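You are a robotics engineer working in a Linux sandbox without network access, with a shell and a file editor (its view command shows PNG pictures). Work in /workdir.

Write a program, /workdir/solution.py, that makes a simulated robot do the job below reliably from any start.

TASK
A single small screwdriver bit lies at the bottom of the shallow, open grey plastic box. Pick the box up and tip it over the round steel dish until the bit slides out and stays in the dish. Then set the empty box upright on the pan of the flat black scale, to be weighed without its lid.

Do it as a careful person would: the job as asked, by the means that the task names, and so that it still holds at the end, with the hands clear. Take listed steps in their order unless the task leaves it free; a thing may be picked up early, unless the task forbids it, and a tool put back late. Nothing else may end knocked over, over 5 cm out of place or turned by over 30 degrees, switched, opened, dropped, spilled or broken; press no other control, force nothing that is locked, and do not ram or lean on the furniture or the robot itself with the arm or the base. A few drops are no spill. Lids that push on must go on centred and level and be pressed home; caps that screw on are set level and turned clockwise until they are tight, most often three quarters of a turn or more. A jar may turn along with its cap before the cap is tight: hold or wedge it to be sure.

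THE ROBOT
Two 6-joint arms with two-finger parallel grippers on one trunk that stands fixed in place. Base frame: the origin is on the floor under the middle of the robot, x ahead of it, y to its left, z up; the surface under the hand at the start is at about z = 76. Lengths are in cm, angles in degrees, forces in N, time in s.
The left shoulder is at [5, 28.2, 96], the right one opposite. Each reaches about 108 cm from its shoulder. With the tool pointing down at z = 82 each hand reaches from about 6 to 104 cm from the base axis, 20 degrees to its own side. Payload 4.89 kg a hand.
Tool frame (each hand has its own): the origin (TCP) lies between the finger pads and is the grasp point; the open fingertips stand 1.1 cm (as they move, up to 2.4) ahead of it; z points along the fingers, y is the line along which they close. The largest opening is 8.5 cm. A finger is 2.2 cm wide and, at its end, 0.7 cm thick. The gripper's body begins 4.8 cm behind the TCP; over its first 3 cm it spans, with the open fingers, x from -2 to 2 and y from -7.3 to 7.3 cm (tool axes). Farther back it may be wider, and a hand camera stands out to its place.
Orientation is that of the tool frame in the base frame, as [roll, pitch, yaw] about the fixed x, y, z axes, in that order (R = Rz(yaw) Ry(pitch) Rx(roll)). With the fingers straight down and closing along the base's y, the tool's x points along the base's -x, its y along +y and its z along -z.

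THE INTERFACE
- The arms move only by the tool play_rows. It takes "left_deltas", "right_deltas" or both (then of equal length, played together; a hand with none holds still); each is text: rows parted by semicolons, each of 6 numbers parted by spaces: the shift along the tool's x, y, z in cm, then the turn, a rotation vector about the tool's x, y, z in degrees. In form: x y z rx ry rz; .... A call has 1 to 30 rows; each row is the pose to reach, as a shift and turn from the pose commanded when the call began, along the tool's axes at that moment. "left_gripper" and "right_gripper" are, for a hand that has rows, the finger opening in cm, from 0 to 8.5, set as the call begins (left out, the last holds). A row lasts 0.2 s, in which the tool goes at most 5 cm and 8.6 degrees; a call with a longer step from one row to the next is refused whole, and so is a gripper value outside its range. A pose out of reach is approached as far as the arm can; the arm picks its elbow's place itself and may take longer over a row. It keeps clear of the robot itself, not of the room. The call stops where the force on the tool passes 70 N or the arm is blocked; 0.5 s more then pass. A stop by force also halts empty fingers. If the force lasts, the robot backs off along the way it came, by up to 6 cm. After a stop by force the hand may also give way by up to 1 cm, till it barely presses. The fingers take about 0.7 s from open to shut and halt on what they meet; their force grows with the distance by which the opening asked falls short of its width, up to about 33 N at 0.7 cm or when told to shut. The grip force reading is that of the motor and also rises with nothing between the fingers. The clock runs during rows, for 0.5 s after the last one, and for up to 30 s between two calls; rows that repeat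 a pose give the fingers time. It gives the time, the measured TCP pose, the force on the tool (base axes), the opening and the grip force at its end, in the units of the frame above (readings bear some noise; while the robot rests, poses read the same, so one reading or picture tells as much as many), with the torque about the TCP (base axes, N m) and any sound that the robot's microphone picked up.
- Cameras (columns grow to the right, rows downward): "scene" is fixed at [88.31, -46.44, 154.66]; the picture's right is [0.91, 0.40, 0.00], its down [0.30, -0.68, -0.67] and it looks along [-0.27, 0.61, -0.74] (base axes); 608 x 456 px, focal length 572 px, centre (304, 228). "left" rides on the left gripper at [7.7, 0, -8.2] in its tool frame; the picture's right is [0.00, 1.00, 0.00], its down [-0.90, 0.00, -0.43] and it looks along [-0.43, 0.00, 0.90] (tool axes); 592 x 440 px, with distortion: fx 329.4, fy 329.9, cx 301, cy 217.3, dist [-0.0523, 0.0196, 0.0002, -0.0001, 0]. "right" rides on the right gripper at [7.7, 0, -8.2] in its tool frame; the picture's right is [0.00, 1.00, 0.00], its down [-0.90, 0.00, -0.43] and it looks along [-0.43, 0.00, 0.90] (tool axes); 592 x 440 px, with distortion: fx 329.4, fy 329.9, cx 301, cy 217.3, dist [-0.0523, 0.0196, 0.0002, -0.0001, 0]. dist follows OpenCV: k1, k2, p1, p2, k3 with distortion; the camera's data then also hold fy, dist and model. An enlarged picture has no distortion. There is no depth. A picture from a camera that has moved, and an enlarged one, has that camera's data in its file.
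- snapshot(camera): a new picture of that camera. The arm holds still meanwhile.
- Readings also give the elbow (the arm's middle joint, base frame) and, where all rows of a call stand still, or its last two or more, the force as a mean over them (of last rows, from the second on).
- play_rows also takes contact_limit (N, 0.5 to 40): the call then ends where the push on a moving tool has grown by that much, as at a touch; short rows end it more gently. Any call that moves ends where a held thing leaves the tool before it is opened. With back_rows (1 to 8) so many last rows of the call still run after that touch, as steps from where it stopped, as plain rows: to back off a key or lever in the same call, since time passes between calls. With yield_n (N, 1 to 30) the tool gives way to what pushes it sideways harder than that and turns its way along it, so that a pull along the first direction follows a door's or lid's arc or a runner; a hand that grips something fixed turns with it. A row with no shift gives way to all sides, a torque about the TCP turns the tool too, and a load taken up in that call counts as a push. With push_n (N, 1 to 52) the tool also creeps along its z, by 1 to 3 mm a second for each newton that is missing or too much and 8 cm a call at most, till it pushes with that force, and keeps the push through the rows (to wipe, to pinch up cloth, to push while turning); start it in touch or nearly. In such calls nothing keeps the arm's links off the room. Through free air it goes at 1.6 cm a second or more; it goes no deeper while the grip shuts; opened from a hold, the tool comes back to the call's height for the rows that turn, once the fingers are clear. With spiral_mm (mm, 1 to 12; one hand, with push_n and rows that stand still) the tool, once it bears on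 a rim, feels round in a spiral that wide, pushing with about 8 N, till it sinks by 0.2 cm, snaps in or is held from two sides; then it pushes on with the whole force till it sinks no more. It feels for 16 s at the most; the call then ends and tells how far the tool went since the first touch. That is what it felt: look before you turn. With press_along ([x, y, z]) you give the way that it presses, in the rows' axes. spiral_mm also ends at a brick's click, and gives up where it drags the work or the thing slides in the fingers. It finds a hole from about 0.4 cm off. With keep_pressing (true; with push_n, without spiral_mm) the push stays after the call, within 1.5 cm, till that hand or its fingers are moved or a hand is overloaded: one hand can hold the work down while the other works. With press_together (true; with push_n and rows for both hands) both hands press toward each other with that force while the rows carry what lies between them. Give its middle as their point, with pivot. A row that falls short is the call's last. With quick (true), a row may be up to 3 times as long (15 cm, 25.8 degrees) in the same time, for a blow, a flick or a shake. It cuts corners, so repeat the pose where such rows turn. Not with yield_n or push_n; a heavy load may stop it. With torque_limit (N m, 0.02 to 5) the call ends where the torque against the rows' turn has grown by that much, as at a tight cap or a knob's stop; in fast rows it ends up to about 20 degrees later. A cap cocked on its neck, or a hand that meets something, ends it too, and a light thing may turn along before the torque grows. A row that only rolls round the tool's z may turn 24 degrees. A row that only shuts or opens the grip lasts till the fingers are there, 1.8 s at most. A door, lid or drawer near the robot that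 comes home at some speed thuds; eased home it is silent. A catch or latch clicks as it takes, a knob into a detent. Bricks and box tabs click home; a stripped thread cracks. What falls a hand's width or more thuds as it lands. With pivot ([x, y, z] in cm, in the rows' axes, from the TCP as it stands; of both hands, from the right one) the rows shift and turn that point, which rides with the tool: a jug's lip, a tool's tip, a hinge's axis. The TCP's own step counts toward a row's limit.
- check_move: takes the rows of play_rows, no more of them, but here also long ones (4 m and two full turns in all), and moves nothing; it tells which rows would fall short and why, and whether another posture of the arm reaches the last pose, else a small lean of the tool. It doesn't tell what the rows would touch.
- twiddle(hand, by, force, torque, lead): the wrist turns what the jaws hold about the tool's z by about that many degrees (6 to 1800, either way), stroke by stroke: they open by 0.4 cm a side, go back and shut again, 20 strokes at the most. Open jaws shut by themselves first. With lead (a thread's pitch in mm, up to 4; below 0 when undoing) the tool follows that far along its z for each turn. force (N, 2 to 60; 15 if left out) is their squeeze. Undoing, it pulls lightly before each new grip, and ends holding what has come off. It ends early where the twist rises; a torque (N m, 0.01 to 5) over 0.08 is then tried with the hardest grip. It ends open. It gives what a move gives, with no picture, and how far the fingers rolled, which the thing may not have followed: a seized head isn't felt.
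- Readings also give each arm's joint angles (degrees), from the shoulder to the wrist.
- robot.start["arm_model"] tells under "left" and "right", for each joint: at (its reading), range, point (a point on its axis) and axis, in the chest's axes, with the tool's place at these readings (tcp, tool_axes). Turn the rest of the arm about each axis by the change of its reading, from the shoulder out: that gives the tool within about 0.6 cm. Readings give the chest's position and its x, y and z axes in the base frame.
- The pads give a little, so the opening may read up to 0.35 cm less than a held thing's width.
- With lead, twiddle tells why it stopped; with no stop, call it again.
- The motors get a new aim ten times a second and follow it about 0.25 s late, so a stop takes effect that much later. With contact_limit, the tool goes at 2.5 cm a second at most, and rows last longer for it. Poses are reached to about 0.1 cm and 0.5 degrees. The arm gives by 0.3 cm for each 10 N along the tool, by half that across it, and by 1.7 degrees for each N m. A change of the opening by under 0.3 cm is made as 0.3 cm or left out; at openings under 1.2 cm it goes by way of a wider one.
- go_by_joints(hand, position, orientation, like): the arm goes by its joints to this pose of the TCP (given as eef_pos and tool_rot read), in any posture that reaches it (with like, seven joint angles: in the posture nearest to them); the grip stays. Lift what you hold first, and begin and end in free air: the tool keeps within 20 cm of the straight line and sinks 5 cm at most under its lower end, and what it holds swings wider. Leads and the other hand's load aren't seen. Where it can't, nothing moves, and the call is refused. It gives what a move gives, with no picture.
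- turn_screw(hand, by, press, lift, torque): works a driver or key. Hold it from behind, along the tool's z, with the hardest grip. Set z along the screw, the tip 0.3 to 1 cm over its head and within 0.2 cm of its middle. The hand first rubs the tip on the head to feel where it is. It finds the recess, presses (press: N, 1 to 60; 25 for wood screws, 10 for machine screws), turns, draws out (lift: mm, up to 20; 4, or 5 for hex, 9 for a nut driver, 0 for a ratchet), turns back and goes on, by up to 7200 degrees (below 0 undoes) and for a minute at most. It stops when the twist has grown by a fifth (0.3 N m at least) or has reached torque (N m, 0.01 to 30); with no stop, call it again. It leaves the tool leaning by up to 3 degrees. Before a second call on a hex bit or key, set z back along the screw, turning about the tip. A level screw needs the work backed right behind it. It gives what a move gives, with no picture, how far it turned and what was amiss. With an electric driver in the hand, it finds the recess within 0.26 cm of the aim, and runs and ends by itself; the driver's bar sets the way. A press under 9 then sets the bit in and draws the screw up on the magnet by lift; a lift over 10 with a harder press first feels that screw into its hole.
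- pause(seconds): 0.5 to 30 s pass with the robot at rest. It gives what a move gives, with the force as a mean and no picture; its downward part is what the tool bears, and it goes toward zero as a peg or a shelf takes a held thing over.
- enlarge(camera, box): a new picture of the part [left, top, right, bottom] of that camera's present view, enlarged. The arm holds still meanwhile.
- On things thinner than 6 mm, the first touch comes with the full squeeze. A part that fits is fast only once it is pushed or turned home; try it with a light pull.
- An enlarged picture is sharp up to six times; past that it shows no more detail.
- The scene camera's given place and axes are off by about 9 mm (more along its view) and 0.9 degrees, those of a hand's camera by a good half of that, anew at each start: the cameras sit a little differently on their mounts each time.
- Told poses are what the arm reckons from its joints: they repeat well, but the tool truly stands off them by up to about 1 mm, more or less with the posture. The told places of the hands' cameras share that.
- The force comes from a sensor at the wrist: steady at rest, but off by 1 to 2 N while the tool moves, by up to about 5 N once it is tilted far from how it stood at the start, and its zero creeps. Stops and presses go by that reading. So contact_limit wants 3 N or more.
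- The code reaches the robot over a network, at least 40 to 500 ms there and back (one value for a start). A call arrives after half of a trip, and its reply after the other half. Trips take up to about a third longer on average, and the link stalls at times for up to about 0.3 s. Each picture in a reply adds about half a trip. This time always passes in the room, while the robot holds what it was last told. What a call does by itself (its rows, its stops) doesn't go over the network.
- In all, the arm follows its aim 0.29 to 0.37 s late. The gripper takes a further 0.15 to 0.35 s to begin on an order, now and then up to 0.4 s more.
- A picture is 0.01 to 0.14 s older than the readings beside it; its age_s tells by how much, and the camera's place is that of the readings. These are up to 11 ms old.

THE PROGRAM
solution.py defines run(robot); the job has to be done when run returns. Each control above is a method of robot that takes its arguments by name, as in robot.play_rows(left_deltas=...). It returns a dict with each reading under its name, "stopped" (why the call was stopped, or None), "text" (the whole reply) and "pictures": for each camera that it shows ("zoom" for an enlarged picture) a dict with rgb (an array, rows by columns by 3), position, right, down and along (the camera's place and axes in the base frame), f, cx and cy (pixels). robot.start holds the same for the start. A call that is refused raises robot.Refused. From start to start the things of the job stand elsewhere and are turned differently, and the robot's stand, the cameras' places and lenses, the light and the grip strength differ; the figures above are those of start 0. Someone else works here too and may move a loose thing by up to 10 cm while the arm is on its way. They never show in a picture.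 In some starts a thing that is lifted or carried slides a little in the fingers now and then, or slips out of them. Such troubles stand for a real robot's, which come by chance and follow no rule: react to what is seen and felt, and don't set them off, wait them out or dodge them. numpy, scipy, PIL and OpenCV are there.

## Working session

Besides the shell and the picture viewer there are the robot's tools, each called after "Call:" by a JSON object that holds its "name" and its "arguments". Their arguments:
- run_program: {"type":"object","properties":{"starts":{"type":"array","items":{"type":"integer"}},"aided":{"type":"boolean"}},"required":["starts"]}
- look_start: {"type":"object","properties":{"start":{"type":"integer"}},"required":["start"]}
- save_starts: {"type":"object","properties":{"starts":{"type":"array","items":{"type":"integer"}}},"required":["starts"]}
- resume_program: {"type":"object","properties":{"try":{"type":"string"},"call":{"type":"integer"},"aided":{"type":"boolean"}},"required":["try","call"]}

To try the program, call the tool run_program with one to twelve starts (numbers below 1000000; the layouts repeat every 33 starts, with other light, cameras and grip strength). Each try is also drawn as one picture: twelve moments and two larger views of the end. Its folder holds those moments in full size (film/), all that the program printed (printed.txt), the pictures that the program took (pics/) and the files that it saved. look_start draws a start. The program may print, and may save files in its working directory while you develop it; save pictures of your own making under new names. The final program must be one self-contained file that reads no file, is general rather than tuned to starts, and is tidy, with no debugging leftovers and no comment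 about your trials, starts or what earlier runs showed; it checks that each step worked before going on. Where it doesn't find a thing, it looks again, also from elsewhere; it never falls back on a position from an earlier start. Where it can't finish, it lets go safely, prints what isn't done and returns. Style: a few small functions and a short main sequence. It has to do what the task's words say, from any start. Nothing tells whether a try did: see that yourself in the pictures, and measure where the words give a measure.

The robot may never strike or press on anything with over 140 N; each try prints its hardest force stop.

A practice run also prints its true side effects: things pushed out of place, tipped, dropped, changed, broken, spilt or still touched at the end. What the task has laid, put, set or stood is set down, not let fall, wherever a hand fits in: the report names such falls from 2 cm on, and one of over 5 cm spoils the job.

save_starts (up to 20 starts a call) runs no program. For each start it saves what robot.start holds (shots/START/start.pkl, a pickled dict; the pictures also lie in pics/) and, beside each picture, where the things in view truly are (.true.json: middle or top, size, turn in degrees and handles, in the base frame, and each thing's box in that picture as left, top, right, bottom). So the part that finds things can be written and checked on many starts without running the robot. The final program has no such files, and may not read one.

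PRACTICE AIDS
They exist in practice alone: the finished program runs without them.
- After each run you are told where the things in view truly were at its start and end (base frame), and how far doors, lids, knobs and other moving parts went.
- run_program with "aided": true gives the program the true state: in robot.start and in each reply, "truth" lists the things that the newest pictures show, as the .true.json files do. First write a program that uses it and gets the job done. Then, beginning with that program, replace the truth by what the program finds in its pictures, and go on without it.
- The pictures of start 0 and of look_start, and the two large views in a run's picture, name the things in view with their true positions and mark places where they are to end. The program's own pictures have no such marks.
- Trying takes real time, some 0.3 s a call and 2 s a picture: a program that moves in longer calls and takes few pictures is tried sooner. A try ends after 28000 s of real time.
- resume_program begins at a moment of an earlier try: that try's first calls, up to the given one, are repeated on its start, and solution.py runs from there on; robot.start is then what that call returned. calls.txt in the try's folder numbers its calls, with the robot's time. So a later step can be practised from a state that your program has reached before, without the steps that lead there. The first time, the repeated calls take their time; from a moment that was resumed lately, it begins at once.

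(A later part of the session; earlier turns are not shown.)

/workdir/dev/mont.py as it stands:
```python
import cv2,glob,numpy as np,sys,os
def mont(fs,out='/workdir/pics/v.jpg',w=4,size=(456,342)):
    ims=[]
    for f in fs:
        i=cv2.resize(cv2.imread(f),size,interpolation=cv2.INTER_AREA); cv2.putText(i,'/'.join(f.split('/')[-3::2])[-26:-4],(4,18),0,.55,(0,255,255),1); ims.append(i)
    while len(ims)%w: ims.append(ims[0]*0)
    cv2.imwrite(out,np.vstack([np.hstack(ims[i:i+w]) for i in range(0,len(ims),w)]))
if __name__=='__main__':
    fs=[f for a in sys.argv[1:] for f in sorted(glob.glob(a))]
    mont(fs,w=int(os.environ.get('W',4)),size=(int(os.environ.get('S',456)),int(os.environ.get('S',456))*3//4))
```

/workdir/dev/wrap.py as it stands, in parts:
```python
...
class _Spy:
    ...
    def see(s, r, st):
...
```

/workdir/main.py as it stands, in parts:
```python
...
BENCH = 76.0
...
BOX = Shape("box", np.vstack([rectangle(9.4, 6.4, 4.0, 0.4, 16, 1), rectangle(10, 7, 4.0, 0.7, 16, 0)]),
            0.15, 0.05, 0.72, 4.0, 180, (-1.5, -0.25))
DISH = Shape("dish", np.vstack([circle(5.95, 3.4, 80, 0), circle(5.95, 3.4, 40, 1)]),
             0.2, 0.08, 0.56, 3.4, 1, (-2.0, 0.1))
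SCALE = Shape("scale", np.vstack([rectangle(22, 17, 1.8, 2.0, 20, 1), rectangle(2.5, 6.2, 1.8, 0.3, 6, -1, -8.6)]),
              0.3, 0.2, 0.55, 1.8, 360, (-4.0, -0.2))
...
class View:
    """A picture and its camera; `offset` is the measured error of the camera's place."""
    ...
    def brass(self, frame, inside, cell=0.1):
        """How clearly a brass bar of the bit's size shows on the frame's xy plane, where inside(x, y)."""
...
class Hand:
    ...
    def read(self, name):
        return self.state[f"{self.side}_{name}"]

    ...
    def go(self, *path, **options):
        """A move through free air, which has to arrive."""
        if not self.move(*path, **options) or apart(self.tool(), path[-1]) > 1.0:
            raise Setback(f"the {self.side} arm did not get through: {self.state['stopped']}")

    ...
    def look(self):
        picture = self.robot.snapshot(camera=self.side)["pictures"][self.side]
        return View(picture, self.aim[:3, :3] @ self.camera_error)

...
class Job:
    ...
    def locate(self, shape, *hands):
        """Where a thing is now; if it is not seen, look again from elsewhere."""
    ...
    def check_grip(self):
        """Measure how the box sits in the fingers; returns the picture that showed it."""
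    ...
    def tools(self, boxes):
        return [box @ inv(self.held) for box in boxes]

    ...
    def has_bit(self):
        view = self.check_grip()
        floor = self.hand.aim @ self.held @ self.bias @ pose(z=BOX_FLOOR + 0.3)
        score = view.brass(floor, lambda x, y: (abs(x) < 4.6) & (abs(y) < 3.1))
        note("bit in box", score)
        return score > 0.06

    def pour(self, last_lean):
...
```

```bash
cd /workdir && cat main.py && echo ------- && cat dev/wrap.py && ls runs
```

```text
"""Tip the screwdriver bit from the grey box into the steel dish, then set the box on the scale.

The right hand is a movable camera. The left hand takes the box from one end, leaning well over,
so that a roll of the wrist turns the box past the vertical and the bit leaves by a far corner.
Lengths are in cm, angles in degrees, poses are 4x4 matrices; a thing's pose is that of its foot.
"""
from collections import namedtuple
from itertools import product

import cv2
import numpy as np
from numpy.linalg import inv, norm
from scipy.spatial.transform import Rotation

BENCH = 76.0
TRAVEL_HEIGHT = BENCH + 5.2
GRIP_LEAN = 52
SIDEWAYS = -90
OPEN = 8.5
CAMERA_MOUNT = (7.7, 0.0, -8.2)
LOOKOUTS = [(68, -22, 112, 28), (74, -14, 112, 15), (58, -20, 114, 20), (76, -28, 110, 55)]


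class Setback(Exception):
    """A step went wrong; the job may be taken up again."""


# ---------------------------------------------------------------- geometry

def pose(x=0.0, y=0.0, z=0.0, rx=0.0, ry=0.0, rz=0.0):
    """Pose(s) from a shift and from turns about the fixed x, y and z axes."""
    values = np.stack(np.broadcast_arrays(x, y, z, rx, ry, rz), -1).astype(float)
    result = np.zeros(values.shape[:-1] + (4, 4))
    result[..., :3, :3] = Rotation.from_euler("xyz", values[..., 3:], degrees=True).as_matrix()
    result[..., :3, 3] = values[..., :3]
    result[..., 3, 3] = 1.0
    return result


def screw(turn, shift=(0, 0, 0)):
    """Pose from a rotation vector and a shift."""
    result = pose(*shift)
    result[:3, :3] = Rotation.from_rotvec(turn, degrees=True).as_matrix()
    return result


def apply(frame, points):
    return np.asarray(points, float) @ np.swapaxes(frame[..., :3, :3], -1, -2) + frame[..., None, :3, 3]


def turn_of(frame):
    return Rotation.from_matrix(frame[:3, :3]).as_rotvec(degrees=True)


def heading_of(frame):
    return np.degrees(np.arctan2(frame[1, 0], frame[0, 0]))


def apart(a, b):
    return norm(a[:3, 3] - b[:3, 3])


def leaning(lean):
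    """The tool leaning from straight down toward +x, with its camera on top."""
    return pose(rx=180, ry=-lean)


def between(path, step, turn):
    """The poses along a path, at most `step` and `turn` apart."""
    poses = []
    for a, b in zip(path, path[1:]):
        change = inv(a) @ b
        count = int(max(apart(a, b) / step, norm(turn_of(change)) / turn)) + 1
        poses += [a @ screw(turn_of(change) * k / count, change[:3, 3] * k / count) for k in range(1, count + 1)]
    return poses


# ---------------------------------------------------------------- outlines

def line(start, end, across, count, sign):
    """Edge points: place, direction across, direction along, sign (1: brighter across, 0: either)."""
    along = np.subtract(end, start) / norm(np.subtract(end, start))
    return np.hstack([np.linspace(start, end, count), np.tile([*across, *along, sign], (count, 1))])


def rectangle(length, width, z, corner, count, sign, x=0.0):
    a, b = length / 2, width / 2
    return np.vstack([edge for s in (-1, 1) for edge in (
        line((x + corner - a, s * b, z), (x + a - corner, s * b, z), (0, s, 0), count, sign),
        line((x + s * a, corner - b, z), (x + s * a, b - corner, z), (s, 0, 0), count, sign))])


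def circle(radius, z, count, sign):
    a = np.linspace(0, 2 * np.pi, count, endpoint=False)
    cos, sin, one = np.cos(a), np.sin(a), np.ones(count)
    return np.c_[radius * cos, radius * sin, z * one, cos, sin, 0 * a, -sin, cos, 0 * a, sign * one]


def open_pad(s):
    return np.vstack([line((0.8, s * 4.26, 1.1), (-0.8, s * 4.26, 1.1), (0, -s, 0), 10, 1),
                      line((-0.95, s * 4.26, 0.7), (-0.95, s * 4.26, -1.0), (0, -s, 0), 10, 1),
                      line((1.1, s * 4.45, 1.1), (1.1, s * 4.9, 1.1), (0.6, 0, 0.8), 8, 1),
                      line((1.1, s * 4.5, 0.8), (1.1, s * 4.5, -2.4), (0, s, 0), 14, 1),
                      line((1.1, s * 5.05, 0.9), (1.1, s * 5.05, -2.4), (0, s, 0), 10, 0),
                      line((1.1, s * 4.5, -2.5), (1.1, s * 4.9, -2.5), (0, 0, 1), 8, 1)])


# gap: half the width over which an edge is compared; contrast and tone: in log brightness, tone
# against the bench; sure: the match that finds the thing; a weaker one can only confirm it.
Shape = namedtuple("Shape", "name edges gap contrast sure height symmetry tone", defaults=[None] * 4)
BOX = Shape("box", np.vstack([rectangle(9.4, 6.4, 4.0, 0.4, 16, 1), rectangle(10, 7, 4.0, 0.7, 16, 0)]),
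            0.15, 0.05, 0.72, 4.0, 180, (-1.5, -0.25))
DISH = Shape("dish", np.vstack([circle(5.95, 3.4, 80, 0), circle(5.95, 3.4, 40, 1)]),
             0.2, 0.08, 0.56, 3.4, 1, (-2.0, 0.1))
SCALE = Shape("scale", np.vstack([rectangle(22, 17, 1.8, 2.0, 20, 1), rectangle(2.5, 6.2, 1.8, 0.3, 6, -1, -8.6)]),
              0.3, 0.2, 0.55, 1.8, 360, (-4.0, -0.2))
PADS = Shape("pads", np.vstack([open_pad(-1), open_pad(1)]), 0.12, 0.15, 0.5)
BOX_CORNERS = list(product((-5, 5), (-3.5, 3.5), (0, 4)))
BOX_FLOOR, DISH_FLOOR = 0.4, 1.1
PAN = pose(1.8, 0, SCALE.height)
GRIP = pose(-2.4, 0, 2.55) @ leaning(GRIP_LEAN)


# ---------------------------------------------------------------- seeing

def edge_strength(step, clutter, contrast):
    return step ** 2 / (step ** 2 + 4 * clutter ** 2 + contrast ** 2)


class View:
    """A picture and its camera; `offset` is the measured error of the camera's place."""

    def __init__(self, picture, offset):
        self.picture = picture
        self.axes = np.array([picture["right"], picture["down"], picture["along"]])
        self.place = picture["position"] + offset
        self.colour = np.log(cv2.GaussianBlur(picture["rgb"].astype(np.float32), (0, 0), 0.7) + 6)
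        self.grey = self.colour.mean(2)

    def sample(self, image, points):
        """The image's values at points of the base frame; NaN outside the picture."""
        p = self.picture
        x, y, z = np.moveaxis((points - self.place) @ self.axes.T, -1, 0)
        x, y = x / np.maximum(z, 0.1), y / np.maximum(z, 0.1)
        k1, k2 = p.get("dist", (0, 0))[:2]
        r2 = x * x + y * y
        bend = 1 + k1 * r2 + k2 * r2 * r2
        u, v = p["cx"] + p["f"] * x * bend, p["cy"] + p.get("fy", p["f"]) * y * bend
        return cv2.remap(image, np.float32(u), np.float32(v), cv2.INTER_LINEAR, borderValue=(np.nan,) * 3)

    def flat(self, frame, reach, cell):
        """The colours on a square of the frame's xy plane, with the places of its cells."""
        steps = np.arange(-reach, reach + cell / 2, cell)
        x, y = np.meshgrid(steps, steps)
        return self.sample(self.colour, apply(frame, np.dstack([x, y, 0 * x]))), x, y

    def match(self, shape, poses, gap):
        """How well the shape's edges show at each pose, from 0 to 1."""
        points, across, along, sign = np.hsplit(shape.edges, [3, 6, 9])
        step, clutter = (self.sample(self.grey, apply(poses, points + gap * way))
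                         - self.sample(self.grey, apply(poses, points - gap * way)) for way in (across, along))
        return np.nan_to_num(edge_strength(step, clutter, shape.contrast) * (step * sign.T >= 0)).mean(-1)

    def refine(self, shape, start, spread, count=400):
        """(match, pose) of the best fit near a pose, by a random search that narrows down."""
        random = np.random.default_rng(0)
        pixel = norm(start[:3, 3] - self.place) / self.picture["f"]
        tries = random.normal(size=(count, 6)) * spread
        for gap in np.geomspace(shape.gap, min(shape.gap, 1.3 * pixel), 12):
            scores = self.match(shape, start @ pose(*tries.T), gap)
            best = tries[np.argsort(-scores)[:20]]
            a, b, c = best[random.integers(len(best), size=(3, min(count, 600)))]
            tries = np.vstack([best, a + 0.6 * (b - c)])
        return scores.max(), start @ pose(*best[0])

    def plain(self, colours, tone, size):
        """Where the surroundings are colourless and of the given tone."""
        bench = np.median(self.colour[self.grey > np.percentile(self.grey, 75)], axis=0)
        mean = cv2.blur(np.nan_to_num(colours - bench), (size, size))
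        return (np.ptp(mean, axis=2) < 0.25) & (mean.mean(2) > tone[0]) & (mean.mean(2) < tone[1])

    def search(self, shape, around, reach, cell=0.2):
        """(match, pose) of the best fit of an upright shape within reach of a pose, on its level."""
        margin = int(norm(shape.edges[:, :2], axis=1).max() / cell) + 2
        colours, x, y = self.flat(pose(*around[:3, 3]) @ pose(z=shape.height), reach + margin * cell, cell)
        gy, gx = np.nan_to_num(np.gradient(colours.mean(2))) * 2
        layers = [cv2.dilate(np.float32(edge_strength(np.maximum(gx * c + gy * s, 0), gy * c - gx * s, shape.contrast)),
                             np.ones((2, 2))) for c, s in circle(1, 0, 24, 1)[:, :2]]
        inner = np.s_[margin:-margin, margin:-margin]
        allowed = self.plain(colours, shape.tone, int(4 / cell))[inner]
        edges, size, peaks = shape.edges[shape.edges[:, 9] != 0], len(allowed), []
        for yaw in range(0, shape.symmetry, 3):
            cells = np.rint(apply(pose(rz=yaw), edges[:, :3])[:, :2] / cell).astype(int) + margin
            ways = yaw + np.degrees(np.arctan2(edges[:, 4] * edges[:, 9], edges[:, 3] * edges[:, 9]))
            votes = allowed * sum(layers[round(way / 15) % 24][j:j + size, i:i + size] for (i, j), way in zip(cells, ways))
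            for _ in range(3):
                _, most, _, (i, j) = cv2.minMaxLoc(votes)
                peaks.append((most, x[inner][j, i], y[inner][j, i], yaw))
                cv2.circle(votes, (i, j), 6, 0, -1)
        fits = [self.refine(shape, pose(*around[:3, 3]) @ pose(dx, dy, rz=yaw), (0.4, 0.4, 0, 0, 0, 2))
                for most, dx, dy, yaw in sorted(peaks)[-6:] if most > 0]
        return max(fits, key=lambda fit: fit[0], default=(0.0, around))

    def brass(self, frame, inside, cell=0.1):
        """How clearly a brass bar of the bit's size shows on the frame's xy plane, where inside(x, y)."""
        colours, x, y = self.flat(frame, 6.0, cell)
        yellow = np.float32(np.nan_to_num(colours @ (0.5, 0.5, -1)))
        best = 0.0
        for angle in range(0, 180, 15):
            u, v = abs(apply(pose(rz=angle), np.dstack([x, y, 0 * x])[45:-45, 45:-45])).T[:2]
            bar = np.float32((u < 0.9) & (v < 0.2))
            mean = cv2.filter2D(yellow, -1, bar / bar.sum())
            du, dv = np.rint(apply(pose(rz=angle), [(0, 0.7, 0)])[0, :2] / cell).astype(int)
            flanks = np.maximum(np.roll(mean, (dv, du), (0, 1)), np.roll(mean, (-dv, -du), (0, 1)))
            best = max(best, (mean - flanks)[inside(x, y)].max())
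        return best


# ---------------------------------------------------------------- moving

class Hand:
    """One arm with its gripper and camera."""

    def __init__(self, robot, side):
        self.robot, self.side, self.state = robot, side, robot.start
        self.aim = self.tool()
        model = robot.start["arm_model"][side]
        self.joints = np.flatnonzero(norm(model["axis"], axis=1))
        self.zero, self.limits, self.axes, self.points = (
            np.array(model[key], float)[self.joints] for key in ("at", "range", "axis", "point"))
        self.points += robot.start["chest position"]
        self.zero_tool = self.aim
        self.camera_error = np.zeros(3)

    def read(self, name):
        return self.state[f"{self.side}_{name}"]

    def tool(self):
        return pose(*self.read("eef_pos"), *self.read("tool_rot"))

    def move(self, *path, pace=1.0, opening=None, touch=None):
        """Go through the poses and settle at the last; False if the move was stopped."""
        poses = between([self.aim, *path], 4 * pace, 8 * pace) + [path[-1]]
        options = {f"{self.side}_gripper": opening, "contact_limit": touch}
        options = {name: value for name, value in options.items() if value is not None}
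        for first in range(0, len(poses), 22):
            part = poses[first:first + 22]
            changes = [inv(self.aim) @ each for each in part]
            rows = "; ".join(" ".join(f"{v:.3f}" for v in (*c[:3, 3], *turn_of(c))) for c in changes)
            self.state = self.robot.play_rows(**{f"{self.side}_deltas": rows}, **options)
            self.aim = self.tool() if self.state["stopped"] else part[-1]
            if self.state["stopped"]:
                return False
        return True

    def go(self, *path, **options):
        """A move through free air, which has to arrive."""
        if not self.move(*path, **options) or apart(self.tool(), path[-1]) > 1.0:
            raise Setback(f"the {self.side} arm did not get through: {self.state['stopped']}")

    def set_opening(self, opening):
        self.move(*[self.aim] * 4, opening=opening)

    def links(self, angles):
        """The tool's pose and each joint's point and axis at these joint angles."""
        frame, points, axes = np.eye(4), [], []
        for point, axis, angle in zip(self.points, self.axes, angles - self.zero):
            points.append(apply(frame, [point])[0])
            axes.append(frame[:3, :3] @ axis)
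            frame = frame @ screw(axis * angle, point) @ pose(*-point)
        return frame @ self.zero_tool, np.array(points), np.array(axes)

    def can_follow(self, path):
        """Whether the arm can follow a path with room at its joints and with its wrist clear of the bench."""
        angles = np.array(self.read("joint angles"))[self.joints]
        for goal in between([self.aim, *path], 5, 10):
            for _ in range(4):
                tool, points, axes = self.links(angles)
                miss = np.r_[goal[:3, 3] - tool[:3, 3], turn_of(goal @ inv(tool))]
                slopes = np.c_[np.radians(np.cross(axes, tool[:3, 3] - points)), axes].T
                angles = angles + np.clip(np.linalg.lstsq(slopes, miss, rcond=None)[0], -20, 20)
            cramped = (abs(angles - self.limits.T).min() < 3 or abs(angles - self.limits.mean(1)).max() > 172
                       or angles[2] < 22 or abs(angles[4]) < 15)
            if cramped or norm(miss) > 0.5 or points[3, 2] < BENCH + 10.3:
                return False
        return True

    def choose(self, paths, purpose):
        for path in paths:
            if self.can_follow(path):
                return path
        raise Setback(f"no way for the arm to {purpose}")

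    def look(self):
        picture = self.robot.snapshot(camera=self.side)["pictures"][self.side]
        return View(picture, self.aim[:3, :3] @ self.camera_error)

    def calibrate(self):
        """Measure where the camera sits from how the open fingers show in its picture."""
        view = self.look()
        tool = self.aim.copy()
        tool[:3, 3] = view.place - tool[:3, :3] @ CAMERA_MOUNT
        score, pads = view.refine(PADS, tool, (0.5, 0.5, 0.7, 0, 0, 0), 3000)
        note("calibrate", self.side, score, -(inv(tool) @ pads)[:3, 3])
        if score > PADS.sure:
            self.camera_error = -(inv(tool) @ pads)[:3, 3]


def tipping(dish, heading, last_lean):
    """The box's poses as it rolls over, with its pouring corner just above the middle of the dish."""
    poses = []
    for roll in (30, 50, 70, 90, 110, 130, 150, 170):
        lean = np.interp(roll, (0, 140), (GRIP_LEAN, last_lean))
        box = pose(rz=heading) @ leaning(lean) @ pose(rz=roll) @ inv(GRIP)
        x, y, _ = dish[:3, 3] - apply(box, [(4.6, -3.0, 5.5)])[0]
        lowest = np.interp(roll, (50, 130), (TRAVEL_HEIGHT, BENCH + DISH.height + 1.1 + (last_lean - 70) / 3))
        poses.append(pose(x, y, lowest - apply(box, BOX_CORNERS)[:, 2].min()) @ box)
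    return poses


def upright(place, heading, height=None):
    x, y, z = place[:3, 3]
    return pose(x, y, z if height is None else height, rz=heading)


# ---------------------------------------------------------------- the job

class Job:
    def __init__(self, robot):
        self.hand, self.eye = Hand(robot, "left"), Hand(robot, "right")
        self.places = {}
        self.held = None
        self.emptied = False

    def post_eye(self, x, y, z, facing):
        self.eye.go(pose(x, y, z, rz=180 + facing) @ leaning(0))

    def spot(self, shape, hands):
        """Look for a thing from where the hands are: near its last place, or all over the bench."""
        last = self.places.get(shape.name)
        for hand in hands:
            view = hand.look()
            if last is None:
                ahead = view.place + view.axes[2] * (BENCH - view.place[2]) / view.axes[2, 2]
                score, place = view.search(shape, pose(*ahead), 35)
            else:
                score, place = view.search(shape, last, 13)
            note("spot", shape.name, hand.side, score, place[:3, 3], heading_of(place))
            if score > shape.sure:
                self.places[shape.name] = place
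                return True
            if last is not None and apart(place, last) < 1.0 and score > 0.55 * shape.sure:
                return True
        return False

    def locate(self, shape, *hands):
        """Where a thing is now; if it is not seen, look again from elsewhere."""
        if self.spot(shape, hands or [self.eye]):
            return self.places[shape.name]
        self.places.pop(shape.name, None)
        for lookout in LOOKOUTS[1:] + LOOKOUTS[:1]:
            self.post_eye(*lookout)
            if self.spot(shape, [self.eye]):
                self.post_eye(*LOOKOUTS[0])
                return self.places[shape.name]
        raise Setback(f"the {shape.name} was not found")

    def survey(self):
        self.post_eye(*LOOKOUTS[0])
        self.eye.calibrate()
        self.hand.calibrate()
        for shape in (BOX, DISH, SCALE):
            self.locate(shape)

    def check_grip(self):
        """Measure how the box sits in the fingers; returns the picture that showed it."""
        view = self.hand.look()
        expected = self.hand.aim @ self.held
        score, seen = view.refine(BOX, expected @ self.bias, (0.3, 0.1, 0.3, 0.4, 1, 0.4))
        if score < 0.65:
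            score, seen = max((score, seen), view.refine(BOX, expected @ self.bias, (1.5, 0.1, 1.8, 0.3, 6, 0.3), 12000), key=lambda f: f[0])
        held = inv(self.hand.aim) @ seen @ inv(self.bias)
        note("grip", score, (GRIP @ held)[:3, 3], turn_of(GRIP @ held), self.hand.read("width"))
        if self.hand.read("width") < 6.2:
            self.held = None
            raise Setback("the box slipped out")
        if score > 0.45:
            self.held = held
        if norm((self.hand_grip @ self.held)[:3, 3]) > 1.4:
            raise Setback("the box slid in the fingers")
        return view

    def tools(self, boxes):
        return [box @ inv(self.held) for box in boxes]

    def pick_up(self):
        hand = self.hand
        box = self.locate(BOX)
        for standoff in (pose(-3, 0, 15) @ GRIP, GRIP @ pose(z=-7), None):
            box = upright(box, heading_of(box) % 180 - 180)
            if standoff is None:
                break
            hand.go(box @ standoff, opening=OPEN)
            seen = self.locate(BOX, hand, self.eye)
            if apart(seen, box) > 2.0:
                raise Setback("the box has moved")
            box = seen
        if not hand.move(box @ GRIP, pace=0.35, touch=6):
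            raise Setback("the fingers met something")
        hand.set_opening(0)
        if not 6.4 < hand.read("width") < 7.5:
            raise Setback("the grip missed the box")
        self.home = box
        self.hand_grip = GRIP
        self.held = inv(GRIP)
        score, seen = hand.look().refine(BOX, box, (0.3, 0.2, 0.3, 0.5, 1, 0.5), 1500)
        self.bias = inv(box) @ seen
        note("bias", score, self.bias[:3, 3], turn_of(self.bias))
        for height in (BENCH + 2.0, TRAVEL_HEIGHT):
            hand.go(*self.tools([upright(box, heading_of(box), height)]), pace=0.5)
            self.check_grip()

    def has_bit(self):
        view = self.check_grip()
        floor = self.hand.aim @ self.held @ self.bias @ pose(z=BOX_FLOOR + 0.3)
        score = view.brass(floor, lambda x, y: (abs(x) < 4.6) & (abs(y) < 3.1))
        note("bit in box", score)
        return score > 0.06

    def pour(self, last_lean):
        hand = self.hand
        dish = self.locate(DISH)
        heading = next((h for h in range(-70, -15, 8) if hand.can_follow(self.tools(tipping(dish, h, last_lean)))), None)
        note("pour heading", heading)
        if heading is None:
            raise Setback("the dish is out of reach")
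        boxes = tipping(dish, heading, last_lean)
        for part in (boxes[:1], boxes[1:4]):
            hand.go(*self.tools(part), pace=0.8)
            self.check_grip()
        in_place = self.spot(DISH, [self.eye, hand]) and apart(self.places["dish"], dish) < 1.2
        if in_place:
            for part in (boxes[4:6], boxes[6:] + boxes[-1:] * 3):
                hand.go(*self.tools(part), pace=0.55)
                self.check_grip()
        hand.go(*self.tools(boxes[6 if in_place else 2::-1] + [upright(boxes[0], min(heading, -50), TRAVEL_HEIGHT)]))

    def set_down(self, place, headings):
        hand = self.hand
        heading = next((h for h in headings if hand.can_follow(self.tools([upright(place, h, TRAVEL_HEIGHT), upright(place, h)]))), None)
        if heading is None:
            raise Setback("the place for the box is out of reach")
        hand.go(*self.tools([upright(place, heading, TRAVEL_HEIGHT)]), pace=0.8)
        return upright(place, heading)

    def lower(self, box):
        hand = self.hand
        hand.go(*self.tools([pose(z=1.0) @ box]), pace=0.5)
        touched = not hand.move(*self.tools([pose(z=-1.0) @ box]), pace=0.06, touch=4)
        note("touch", touched, (hand.aim @ self.held)[:3, 3])
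        self.places["box"] = box
        self.held = None
        self.withdraw()

    def withdraw(self):
        self.hand.set_opening(OPEN)
        back = self.hand.aim @ pose(z=-6)
        self.hand.move(back, pose(z=max(0, BENCH + 22 - back[2, 3])) @ back, pace=0.7)

    def weigh(self):
        pan = self.locate(SCALE, self.eye, self.hand) @ PAN
        box = self.set_down(pan, range(SIDEWAYS, -40, 10))
        self.check_grip()
        if apart(self.locate(SCALE, self.hand, self.eye) @ PAN, pan) > 1.0:
            raise Setback("the scale has moved")
        self.lower(box)

    def inspect(self):
        box = self.locate(BOX, self.hand, self.eye)
        pan = self.locate(SCALE, self.hand, self.eye) @ PAN
        note("off the pan's middle", apart(box, pan))
        for hand in (self.eye, self.hand):
            self.spot(DISH, [hand])
            note("bit in dish", hand.side, hand.look().brass(self.places["dish"] @ pose(z=DISH_FLOOR + 0.3), lambda x, y: np.hypot(x, y) < 4.9))

    def recover(self):
        if self.held is not None:
            self.lower(self.set_down(self.home, [heading_of(self.home)]))
        else:
            self.withdraw()


def note(*values):
    pass


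def run(robot):
    job = Job(robot)
    job.survey()
    for _ in range(5):
        try:
            job.pick_up()
            for lean in (70, 70, 76, 80):
                if not job.has_bit():
                    break
                job.pour(lean)
            job.weigh()
            job.inspect()
            return
        except Setback as setback:
            print(setback)
            job.recover()
-------


# ---- development wrapper
import pickle as _pk
_run = run
_out = open('trace.txt', 'w')
def note(*v):
    print(*[np.round(x, 2) if isinstance(x, (float, np.floating, np.ndarray)) else x for x in v], file=_out, flush=True)
class _Spy:
    def __init__(s, robot):
        s.r, s.start, s.Refused, s.log, s.T = robot, robot.start, robot.Refused, [], {}
        s.see(robot.start, robot.start); s.state = robot.start
    def see(s, r, st):
        for t in r.get('truth', []):
            n = t['name']
            if n in ('grey project box', 'steel parts dish', 'parts scale', 'parts scale pan', 'screwdriver bit'):
                c = t.get('centre', t.get('top')); o = s.T.get(n)
                if n == 'grey project box' and 6.2 < st['left_width'] < 7.6:
                    h = (GRIP @ inv(pose(*st['left_eef_pos'], *st['left_tool_rot'])) @ [*c, 1])[:3] - [0, 0, 2]
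                    if norm(h - getattr(s, 'h', 9)) > .2: note('   TRUE held', h, t['tilt']); s.h = h
                elif o and n != 'screwdriver bit' and norm(np.subtract(c, o.get('centre', o.get('top')))) > .25:
                    note('   TRUE moved', n, o.get('centre', o.get('top')), c, t['yaw'], t.get('tilt'), 'at', st['clock'])
                s.T[n] = t
    def __getattr__(s, name):
        def call(**k):
            r = getattr(s.r, name)(**k)
            if 'left_width' in r: s.state = r
            if r.get('stopped'): note('   stopped:', r['stopped'][:90])
            s.see(r, s.state)
            if r.get('pictures'): s.log.append((name, k, r['pictures'], {a: b for a, b in s.state.items() if a not in ('pictures', 'text')}, dict(s.T)))
            return r
        return call
def run(robot):
    spy = _Spy(robot)
    try: _run(spy)
    finally: _pk.dump(spy.log, open('log.pkl', 'wb'))
003_start0
004_start0
005_start0
005_start1
005_start2
005_start3
005_start4
005_start5
005_start6
005_start7
006_start4
006_start8
```

```bash
cd /workdir && python3 - <<'E'
s=open('dev/wrap.py').read()
s=s.replace("        s.see(robot.start, robot.start); s.state = robot.start","        s.h = 9\n        s.see(robot.start, robot.start); s.state = robot.start").replace("getattr(s, 'h', 9)","s.h")
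open('dev/wrap.py','w').write(s)
E
cat main.py dev/wrap.py > solution.py
```

```text
(no output)
```

Call:
{"name": "run_program", "arguments": {"starts": [4,8], "aided": true}}

```text
start 4: the program ran to its end; ended at 51 s after 33 calls; force stops 0; side effects: none; picture: runs/007_start4/film.png
truly, at the start (base frame, cm): grey project box middle [83.0, -9.0, 78.0], turned -90.0 degrees; steel parts dish middle [100.0, -5.0, 77.7], turned -90.0 degrees; parts scale pan top [89.8, 9.5, 77.8], turned -90.0 degrees; screen cleaner bottle trigger middle [54.0, -7.9, 94.0], turned to -0.0 degrees (shut 0.0, open 20.0); screen cleaner bottle middle [54.0, -11.0, 87.2], turned -90.0 degrees; lid middle [55.0, 2.0, 88.7], turned -90.0 degrees; rinsing glass middle [58.0, 12.0, 80.6], turned -90.0 degrees; alcohol bottle middle [55.0, 2.0, 82.6], turned -90.0 degrees; project box lid middle [60.0, -45.0, 76.5], turned -90.0 degrees
truly, at the end (base frame, cm): grey project box middle [89.5, 8.6, 79.8], turned -91.0 degrees; steel parts dish middle [100.0, -5.0, 77.7], turned -90.0 degrees; parts scale pan top [89.8, 9.5, 77.8], turned -90.0 degrees; screwdriver bit middle [89.5, 8.6, 78.5], turned -91.0 degrees; parts scale middle [88.0, 9.5, 76.9], turned -90.0 degrees; parts scale tare button middle [79.4, 4.0, 77.9], slid to -0.0 (shut 0.0, open 0.2); screen cleaner bottle trigger middle [54.0, -7.9, 94.0], turned to -0.0 degrees (shut 0.0, open 20.0); marker pen middle [105.0, 9.0, 76.9], turned -80.0 degrees; screen cleaner bottle middle [54.0, -11.0, 87.2], turned -90.0 degrees; second left parts cabinet drawer middle [121.3, 11.5, 93.5], slid to 0.0 (shut 0.0, open 12.5); third left parts cabinet drawer middle [121.3, 11.5, 86.2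], slid to 0.0 (shut 0.0, open 12.5); top second parts cabinet drawer middle [121.3, 1.8, 100.8], slid to 0.0 (shut 0.0, open 12.5); second second parts cabinet drawer middle [121.3, 1.8, 93.5], slid to 0.0 (shut 0.0, open 12.5); lid middle [55.0, 2.0, 88.7], turned -90.0 degrees; third second parts cabinet drawer middle [121.3, 1.8, 86.2], slid to 0.0 (shut 0.0, open 12.5); rinsing glass middle [58.0, 12.0, 80.6], turned -90.0 degrees
truly, parts that move: screen cleaner bottle trigger turns from 0 (shut) to 20 (open) degrees: -0 at the start, -0 to -0 on the way, -0 at the end; fan rotor turns from 0 (shut) to 360 (open) degrees: -0 at the start, -0 to -0 on the way, -0 at the end; parts scale tare button slides from 0 (shut) to 2 (open) mm: -0 at the start, -0 to -0 on the way, -0 at the end; third left parts cabinet drawer slides from 0 (shut) to 125 (open) mm: 0 at the start, 0 to 0 on the way, 0 at the end; bottom left parts cabinet drawer slides from 0 (shut) to 125 (open) mm: 0 at the start, 0 to 0 on the way, 0 at the end; third second parts cabinet drawer slides from 0 (shut) to 125 (open) mm: 0 at the start, 0 to 0 on the way, 0 at the end; second left parts cabinet drawer slides from 0 (shut) to 125 (open) mm: 0 at the start, 0 to 0 on the way, 0 at the end; bottom second parts cabinet drawer slides from 0 (shut) to 125 (open) mm: 0 at the start, 0 to 0 on the way, 0 at the end

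start 8: the program ran to its end; ended at 36 s after 34 calls; force stops 0; side effects: none; picture: runs/007_start8/film.png
truly, at the start (base frame, cm): grey project box middle [78.0, -4.0, 78.0], turned -90.0 degrees; steel parts dish middle [95.0, 0.0, 77.7], turned -90.0 degrees; parts scale pan top [84.8, 14.5, 77.8], turned -90.0 degrees; lid middle [50.0, 7.0, 88.7], turned -90.0 degrees; screen cleaner bottle middle [49.0, -6.0, 87.2], turned -90.0 degrees; rinsing glass middle [53.0, 17.0, 80.6], turned -90.0 degrees; alcohol bottle middle [50.0, 7.0, 82.6], turned -90.0 degrees; parts scale tare button middle [74.4, 9.0, 77.9], slid to -0.0 (shut 0.0, open 0.2); project box lid middle [55.0, -40.0, 76.5], turned -90.0 degrees; usb stick middle [75.0, -29.0, 76.4], turned -60.0 degrees; fan rotor middle [77.0, -18.0, 77.4], turned to -0.0 degrees (shut 0.0, open 360.0); computer fan middle [77.2, -18.0, 77.3], turned -100.0 degrees; parts scale middle [83.0, 14.5, 76.9], turned -90.0 degrees; screwdriver bit middle [78.0, -4.0, 76.7], turned -90.0 degrees
truly, at the end (base frame, cm): grey project box middle [83.9, 13.5, 79.8], turned -91.0 degrees; steel parts dish middle [95.0, 0.0, 77.7], turned -90.0 degrees; parts scale pan top [84.8, 14.5, 77.8], turned -90.0 degrees; screwdriver bit middle [83.9, 13.5, 78.5], turned -91.0 degrees; parts scale middle [83.0, 14.5, 76.9], turned -90.0 degrees; parts scale tare button middle [74.4, 9.0, 77.9], slid to -0.0 (shut 0.0, open 0.2); marker pen middle [100.0, 14.0, 76.9], turned -80.0 degrees; screen cleaner bottle trigger middle [49.0, -2.9, 94.0], turned to -0.0 degrees (shut 0.0, open 20.0); top left parts cabinet drawer middle [116.3, 16.5, 100.8], slid to 0.0 (shut 0.0, open 12.5); second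 left parts cabinet drawer middle [116.3, 16.5, 93.5], slid to 0.0 (shut 0.0, open 12.5); third left parts cabinet drawer middle [116.3, 16.5, 86.2], slid to 0.0 (shut 0.0, open 12.5); top second parts cabinet drawer middle [116.3, 6.8, 100.8], slid to 0.0 (shut 0.0, open 12.5); second second parts cabinet drawer middle [116.3, 6.8, 93.5], slid to 0.0 (shut 0.0, open 12.5); fan rotor middle [77.0, -18.0, 77.4], turned to -0.0 degrees (shut 0.0, open 360.0); computer fan middle [77.2, -18.0, 77.3], turned -100.0 degrees; rinsing glass middle [53.0, 17.0, 80.6], turned -90.0 degrees
truly, parts that move: parts scale tare button slides from 0 (shut) to 2 (open) mm: -0 at the start, -0 to -0 on the way, -0 at the end; fan rotor turns from 0 (shut) to 360 (open) degrees: -0 at the start, -0 to -0 on the way, -0 at the end; third left parts cabinet drawer slides from 0 (shut) to 125 (open) mm: 0 at the start, 0 to 0 on the way, 0 at the end; bottom left parts cabinet drawer slides from 0 (shut) to 125 (open) mm: 0 at the start, 0 to 0 on the way, 0 at the end; third second parts cabinet drawer slides from 0 (shut) to 125 (open) mm: 0 at the start, 0 to 0 on the way, 0 at the end; second left parts cabinet drawer slides from 0 (shut) to 125 (open) mm: 0 at the start, 0 to 0 on the way, 0 at the end; bottom second parts cabinet drawer slides from 0 (shut) to 125 (open) mm: 0 at the start, 0 to 0 on the way, 0 at the end; top left parts cabinet drawer slides from 0 (shut) to 125 (open) mm: 0 at the start, 0 to 0 on the way, 0 at the end
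```

```bash
cd /workdir && cat runs/007_start4/trace.txt; echo; cat runs/007_start8/trace.txt; ls runs/007_start8/pics
```

```text
calibrate right 0.63 [ 0.39  0.03 -0.3 ]
calibrate left 0.73 [ 0.67  0.1  -0.15]
spot box right 0.84 [82.71 -9.56 76.  ] 89.78
spot dish right 0.83 [99.76 -5.68 76.  ] 1.18
spot scale right 0.68 [87.68  8.52 76.  ] -0.37
spot box right 0.85 [82.71 -9.58 76.  ] 90.09
spot box left 0.9 [83.24 -9.24 76.  ] 90.0
spot box left 0.84 [83.18 -9.26 76.  ] 90.26
   TRUE held [-0.15 -0.05 -0.03] 0
bias 0.85 [ 0.21  0.03 -0.2 ] [-0.    0.71 -0.01]
grip 0.88 [ 0.02 -0.01  0.07] [-0.59 -0.   -0.04] 7.0
grip 0.89 [0.11 0.01 0.02] [-0.41 -0.03  0.08] 7.0
grip 0.86 [ 0.08  0.04 -0.05] [-0.1   0.39  0.45] 7.0
bit in box 0.05
spot scale right 0.47 [87.79  8.21 76.  ] -2.59
grip 0.93 [-0.04  0.01  0.05] [-0.62  0.28  0.17] 7.0
spot scale left 0.39 [88.07  9.33 76.  ] 1.0
   stopped: stopped in row 7 (left hand): the force on the tool changed by as much as was asked; the c
touch True [89.51  8.49 77.92]
spot box left 0.94 [89.58  8.37 77.8 ] 89.06
spot scale left 0.64 [88.14  9.51 76.  ] 0.77
off the pan's middle 1.22
spot dish right 0.85 [99.74 -5.74 76.  ] 0.8
bit in dish right 0.02
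spot dish left 0.67 [100.31  -5.07  76.  ] 1.53
bit in dish left 0.02

calibrate right 0.52 [-0.19 -0.06  0.32]
calibrate left 0.8 [0.45 0.43 0.5 ]
spot box right 0.85 [77.47 -4.59 76.  ] 90.64
spot dish right 0.78 [94.4  -0.62 76.  ] -0.25
spot scale right 0.71 [82.31 13.51 76.  ] -0.4
spot box right 0.84 [77.47 -4.59 76.  ] 90.55
spot box left 0.9 [78.02 -4.16 76.  ] 90.0
spot box left 0.85 [78.06 -4.12 76.  ] 90.36
   TRUE held [-0.11 -0.03  0.01] 0
bias 0.73 [ 0.2  -0.09 -0.24] [-0.83  1.5  -0.45]
grip 0.85 [0.01 0.06 0.07] [ 0.66 -0.45  0.57] 7.01
grip 0.84 [0.01 0.04 0.08] [-0.21 -0.74  0.36] 7.01
grip 0.83 [-0.02  0.01  0.1 ] [-0.11  0.23  0.66] 7.01
bit in box 0.05
spot scale right 0.55 [82.29 13.49 76.  ] -0.48
grip 0.86 [-0.1   0.06 -0.07] [-0.62 -0.42  0.26] 7.01
spot scale left 0.41 [82.9  14.55 76.  ] 0.89
spot scale right 0.71 [82.3  13.51 76.  ] -0.47
   stopped: stopped in row 8 (left hand): the force on the tool changed by as much as was asked; the c
touch True [84.08 13.52 77.75]
spot box left 0.94 [83.81 13.37 77.8 ] 89.42
spot scale left 0.67 [82.81 14.58 76.  ] 0.89
off the pan's middle 1.47
spot dish right 0.8 [94.39 -0.65 76.  ] -1.66
bit in dish right 0.03
spot dish left 0.76 [9.494e+01 6.000e-02 7.600e+01] 7.88
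bit in dish left 0.01
000_left.json
000_left.png
000_right.json
000_right.png
000_scene.json
000_scene.png
002_right.json
002_right.png
003_left.json
003_left.png
004_right.json
004_right.png
005_right.json
005_right.png
006_right.json
006_right.png
007_right.json
007_right.png
010_left.json
010_left.png
012_left.json
012_left.png
016_left.json
016_left.png
018_left.json
018_left.png
021_left.json
021_left.png
022_left.json
022_left.png
023_right.json
023_right.png
025_left.json
025_left.png
026_left.json
026_left.png
027_right.json
027_right.png
034_left.json
034_left.png
035_left.json
035_left.png
036_right.json
036_right.png
037_right.json
037_right.png
038_left.json
038_left.png
039_left.json
039_left.png
```

```bash
cd /workdir && W=3 S=592 python3 dev/mont.py 'runs/007_start8/pics/0[123]*_*.png'
```

```text
(no output)
```

View /workdir/pics/v.jpg

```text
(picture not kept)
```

```bash
cd /workdir && python3 - <<'E'
s=open('main.py').read()
s=s.replace("TRAVEL_HEIGHT = BENCH + 5.2","TRAVEL_HEIGHT = BENCH + 4.8")
s=s.replace("""            for lean in (70, 70, 76, 80):
                if not job.has_bit():
                    break
                job.pour(lean)
""","""            job.has_bit()
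            if not job.emptied:
                job.pour(70)
            job.has_bit()
""")
s=s.replace("""                hand.go(*self.tools(part), pace=0.55)
                self.check_grip()
""","""                hand.go(*self.tools(part), pace=0.55)
                self.check_grip()
            self.emptied = True
""")
s=s.replace("""    def look(self):
        picture = self.robot.snapshot(camera=self.side)["pictures"][self.side]
        return View(picture, self.aim[:3, :3] @ self.camera_error)
""","""    def look(self):
        picture = self.robot.snapshot(camera=self.side)["pictures"][self.side]
        return View(picture, self.aim[:3, :3] @ self.camera_error)

    def look_closely(self, place, reach):
        view = self.look()
        p = view.picture
        x, y, z = view.axes @ (place[:3, 3] - view.place)
        u, v, r = p["cx"] + p["f"] * x / z, p["cy"] + p["f"] * y / z, p["f"] * reach / z
        rows, columns = view.grey.shape
        box = np.clip([u - r, v - r, u + r, v + r], 0, [columns, rows] * 2).astype(int).tolist()
        picture = self.robot.enlarge(camera=self.side, box=box)["pictures"]["zoom"]
        return View(picture, self.aim[:3, :3] @ self.camera_error)
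""")
s=s.replace("hand.look().brass(self.places","hand.look_closely(self.places['dish'], 8).brass(self.places")
s=s.replace("""        for shape in (BOX, DISH, SCALE):
            self.locate(shape)
""","""        for shape in (BOX, DISH, SCALE):
            self.locate(shape)
        self.eye.look_closely(self.places['dish'], 8)
""")
open('main.py','w').write(s)
E
cat main.py dev/wrap.py > solution.py
```

```text
(no output)
```

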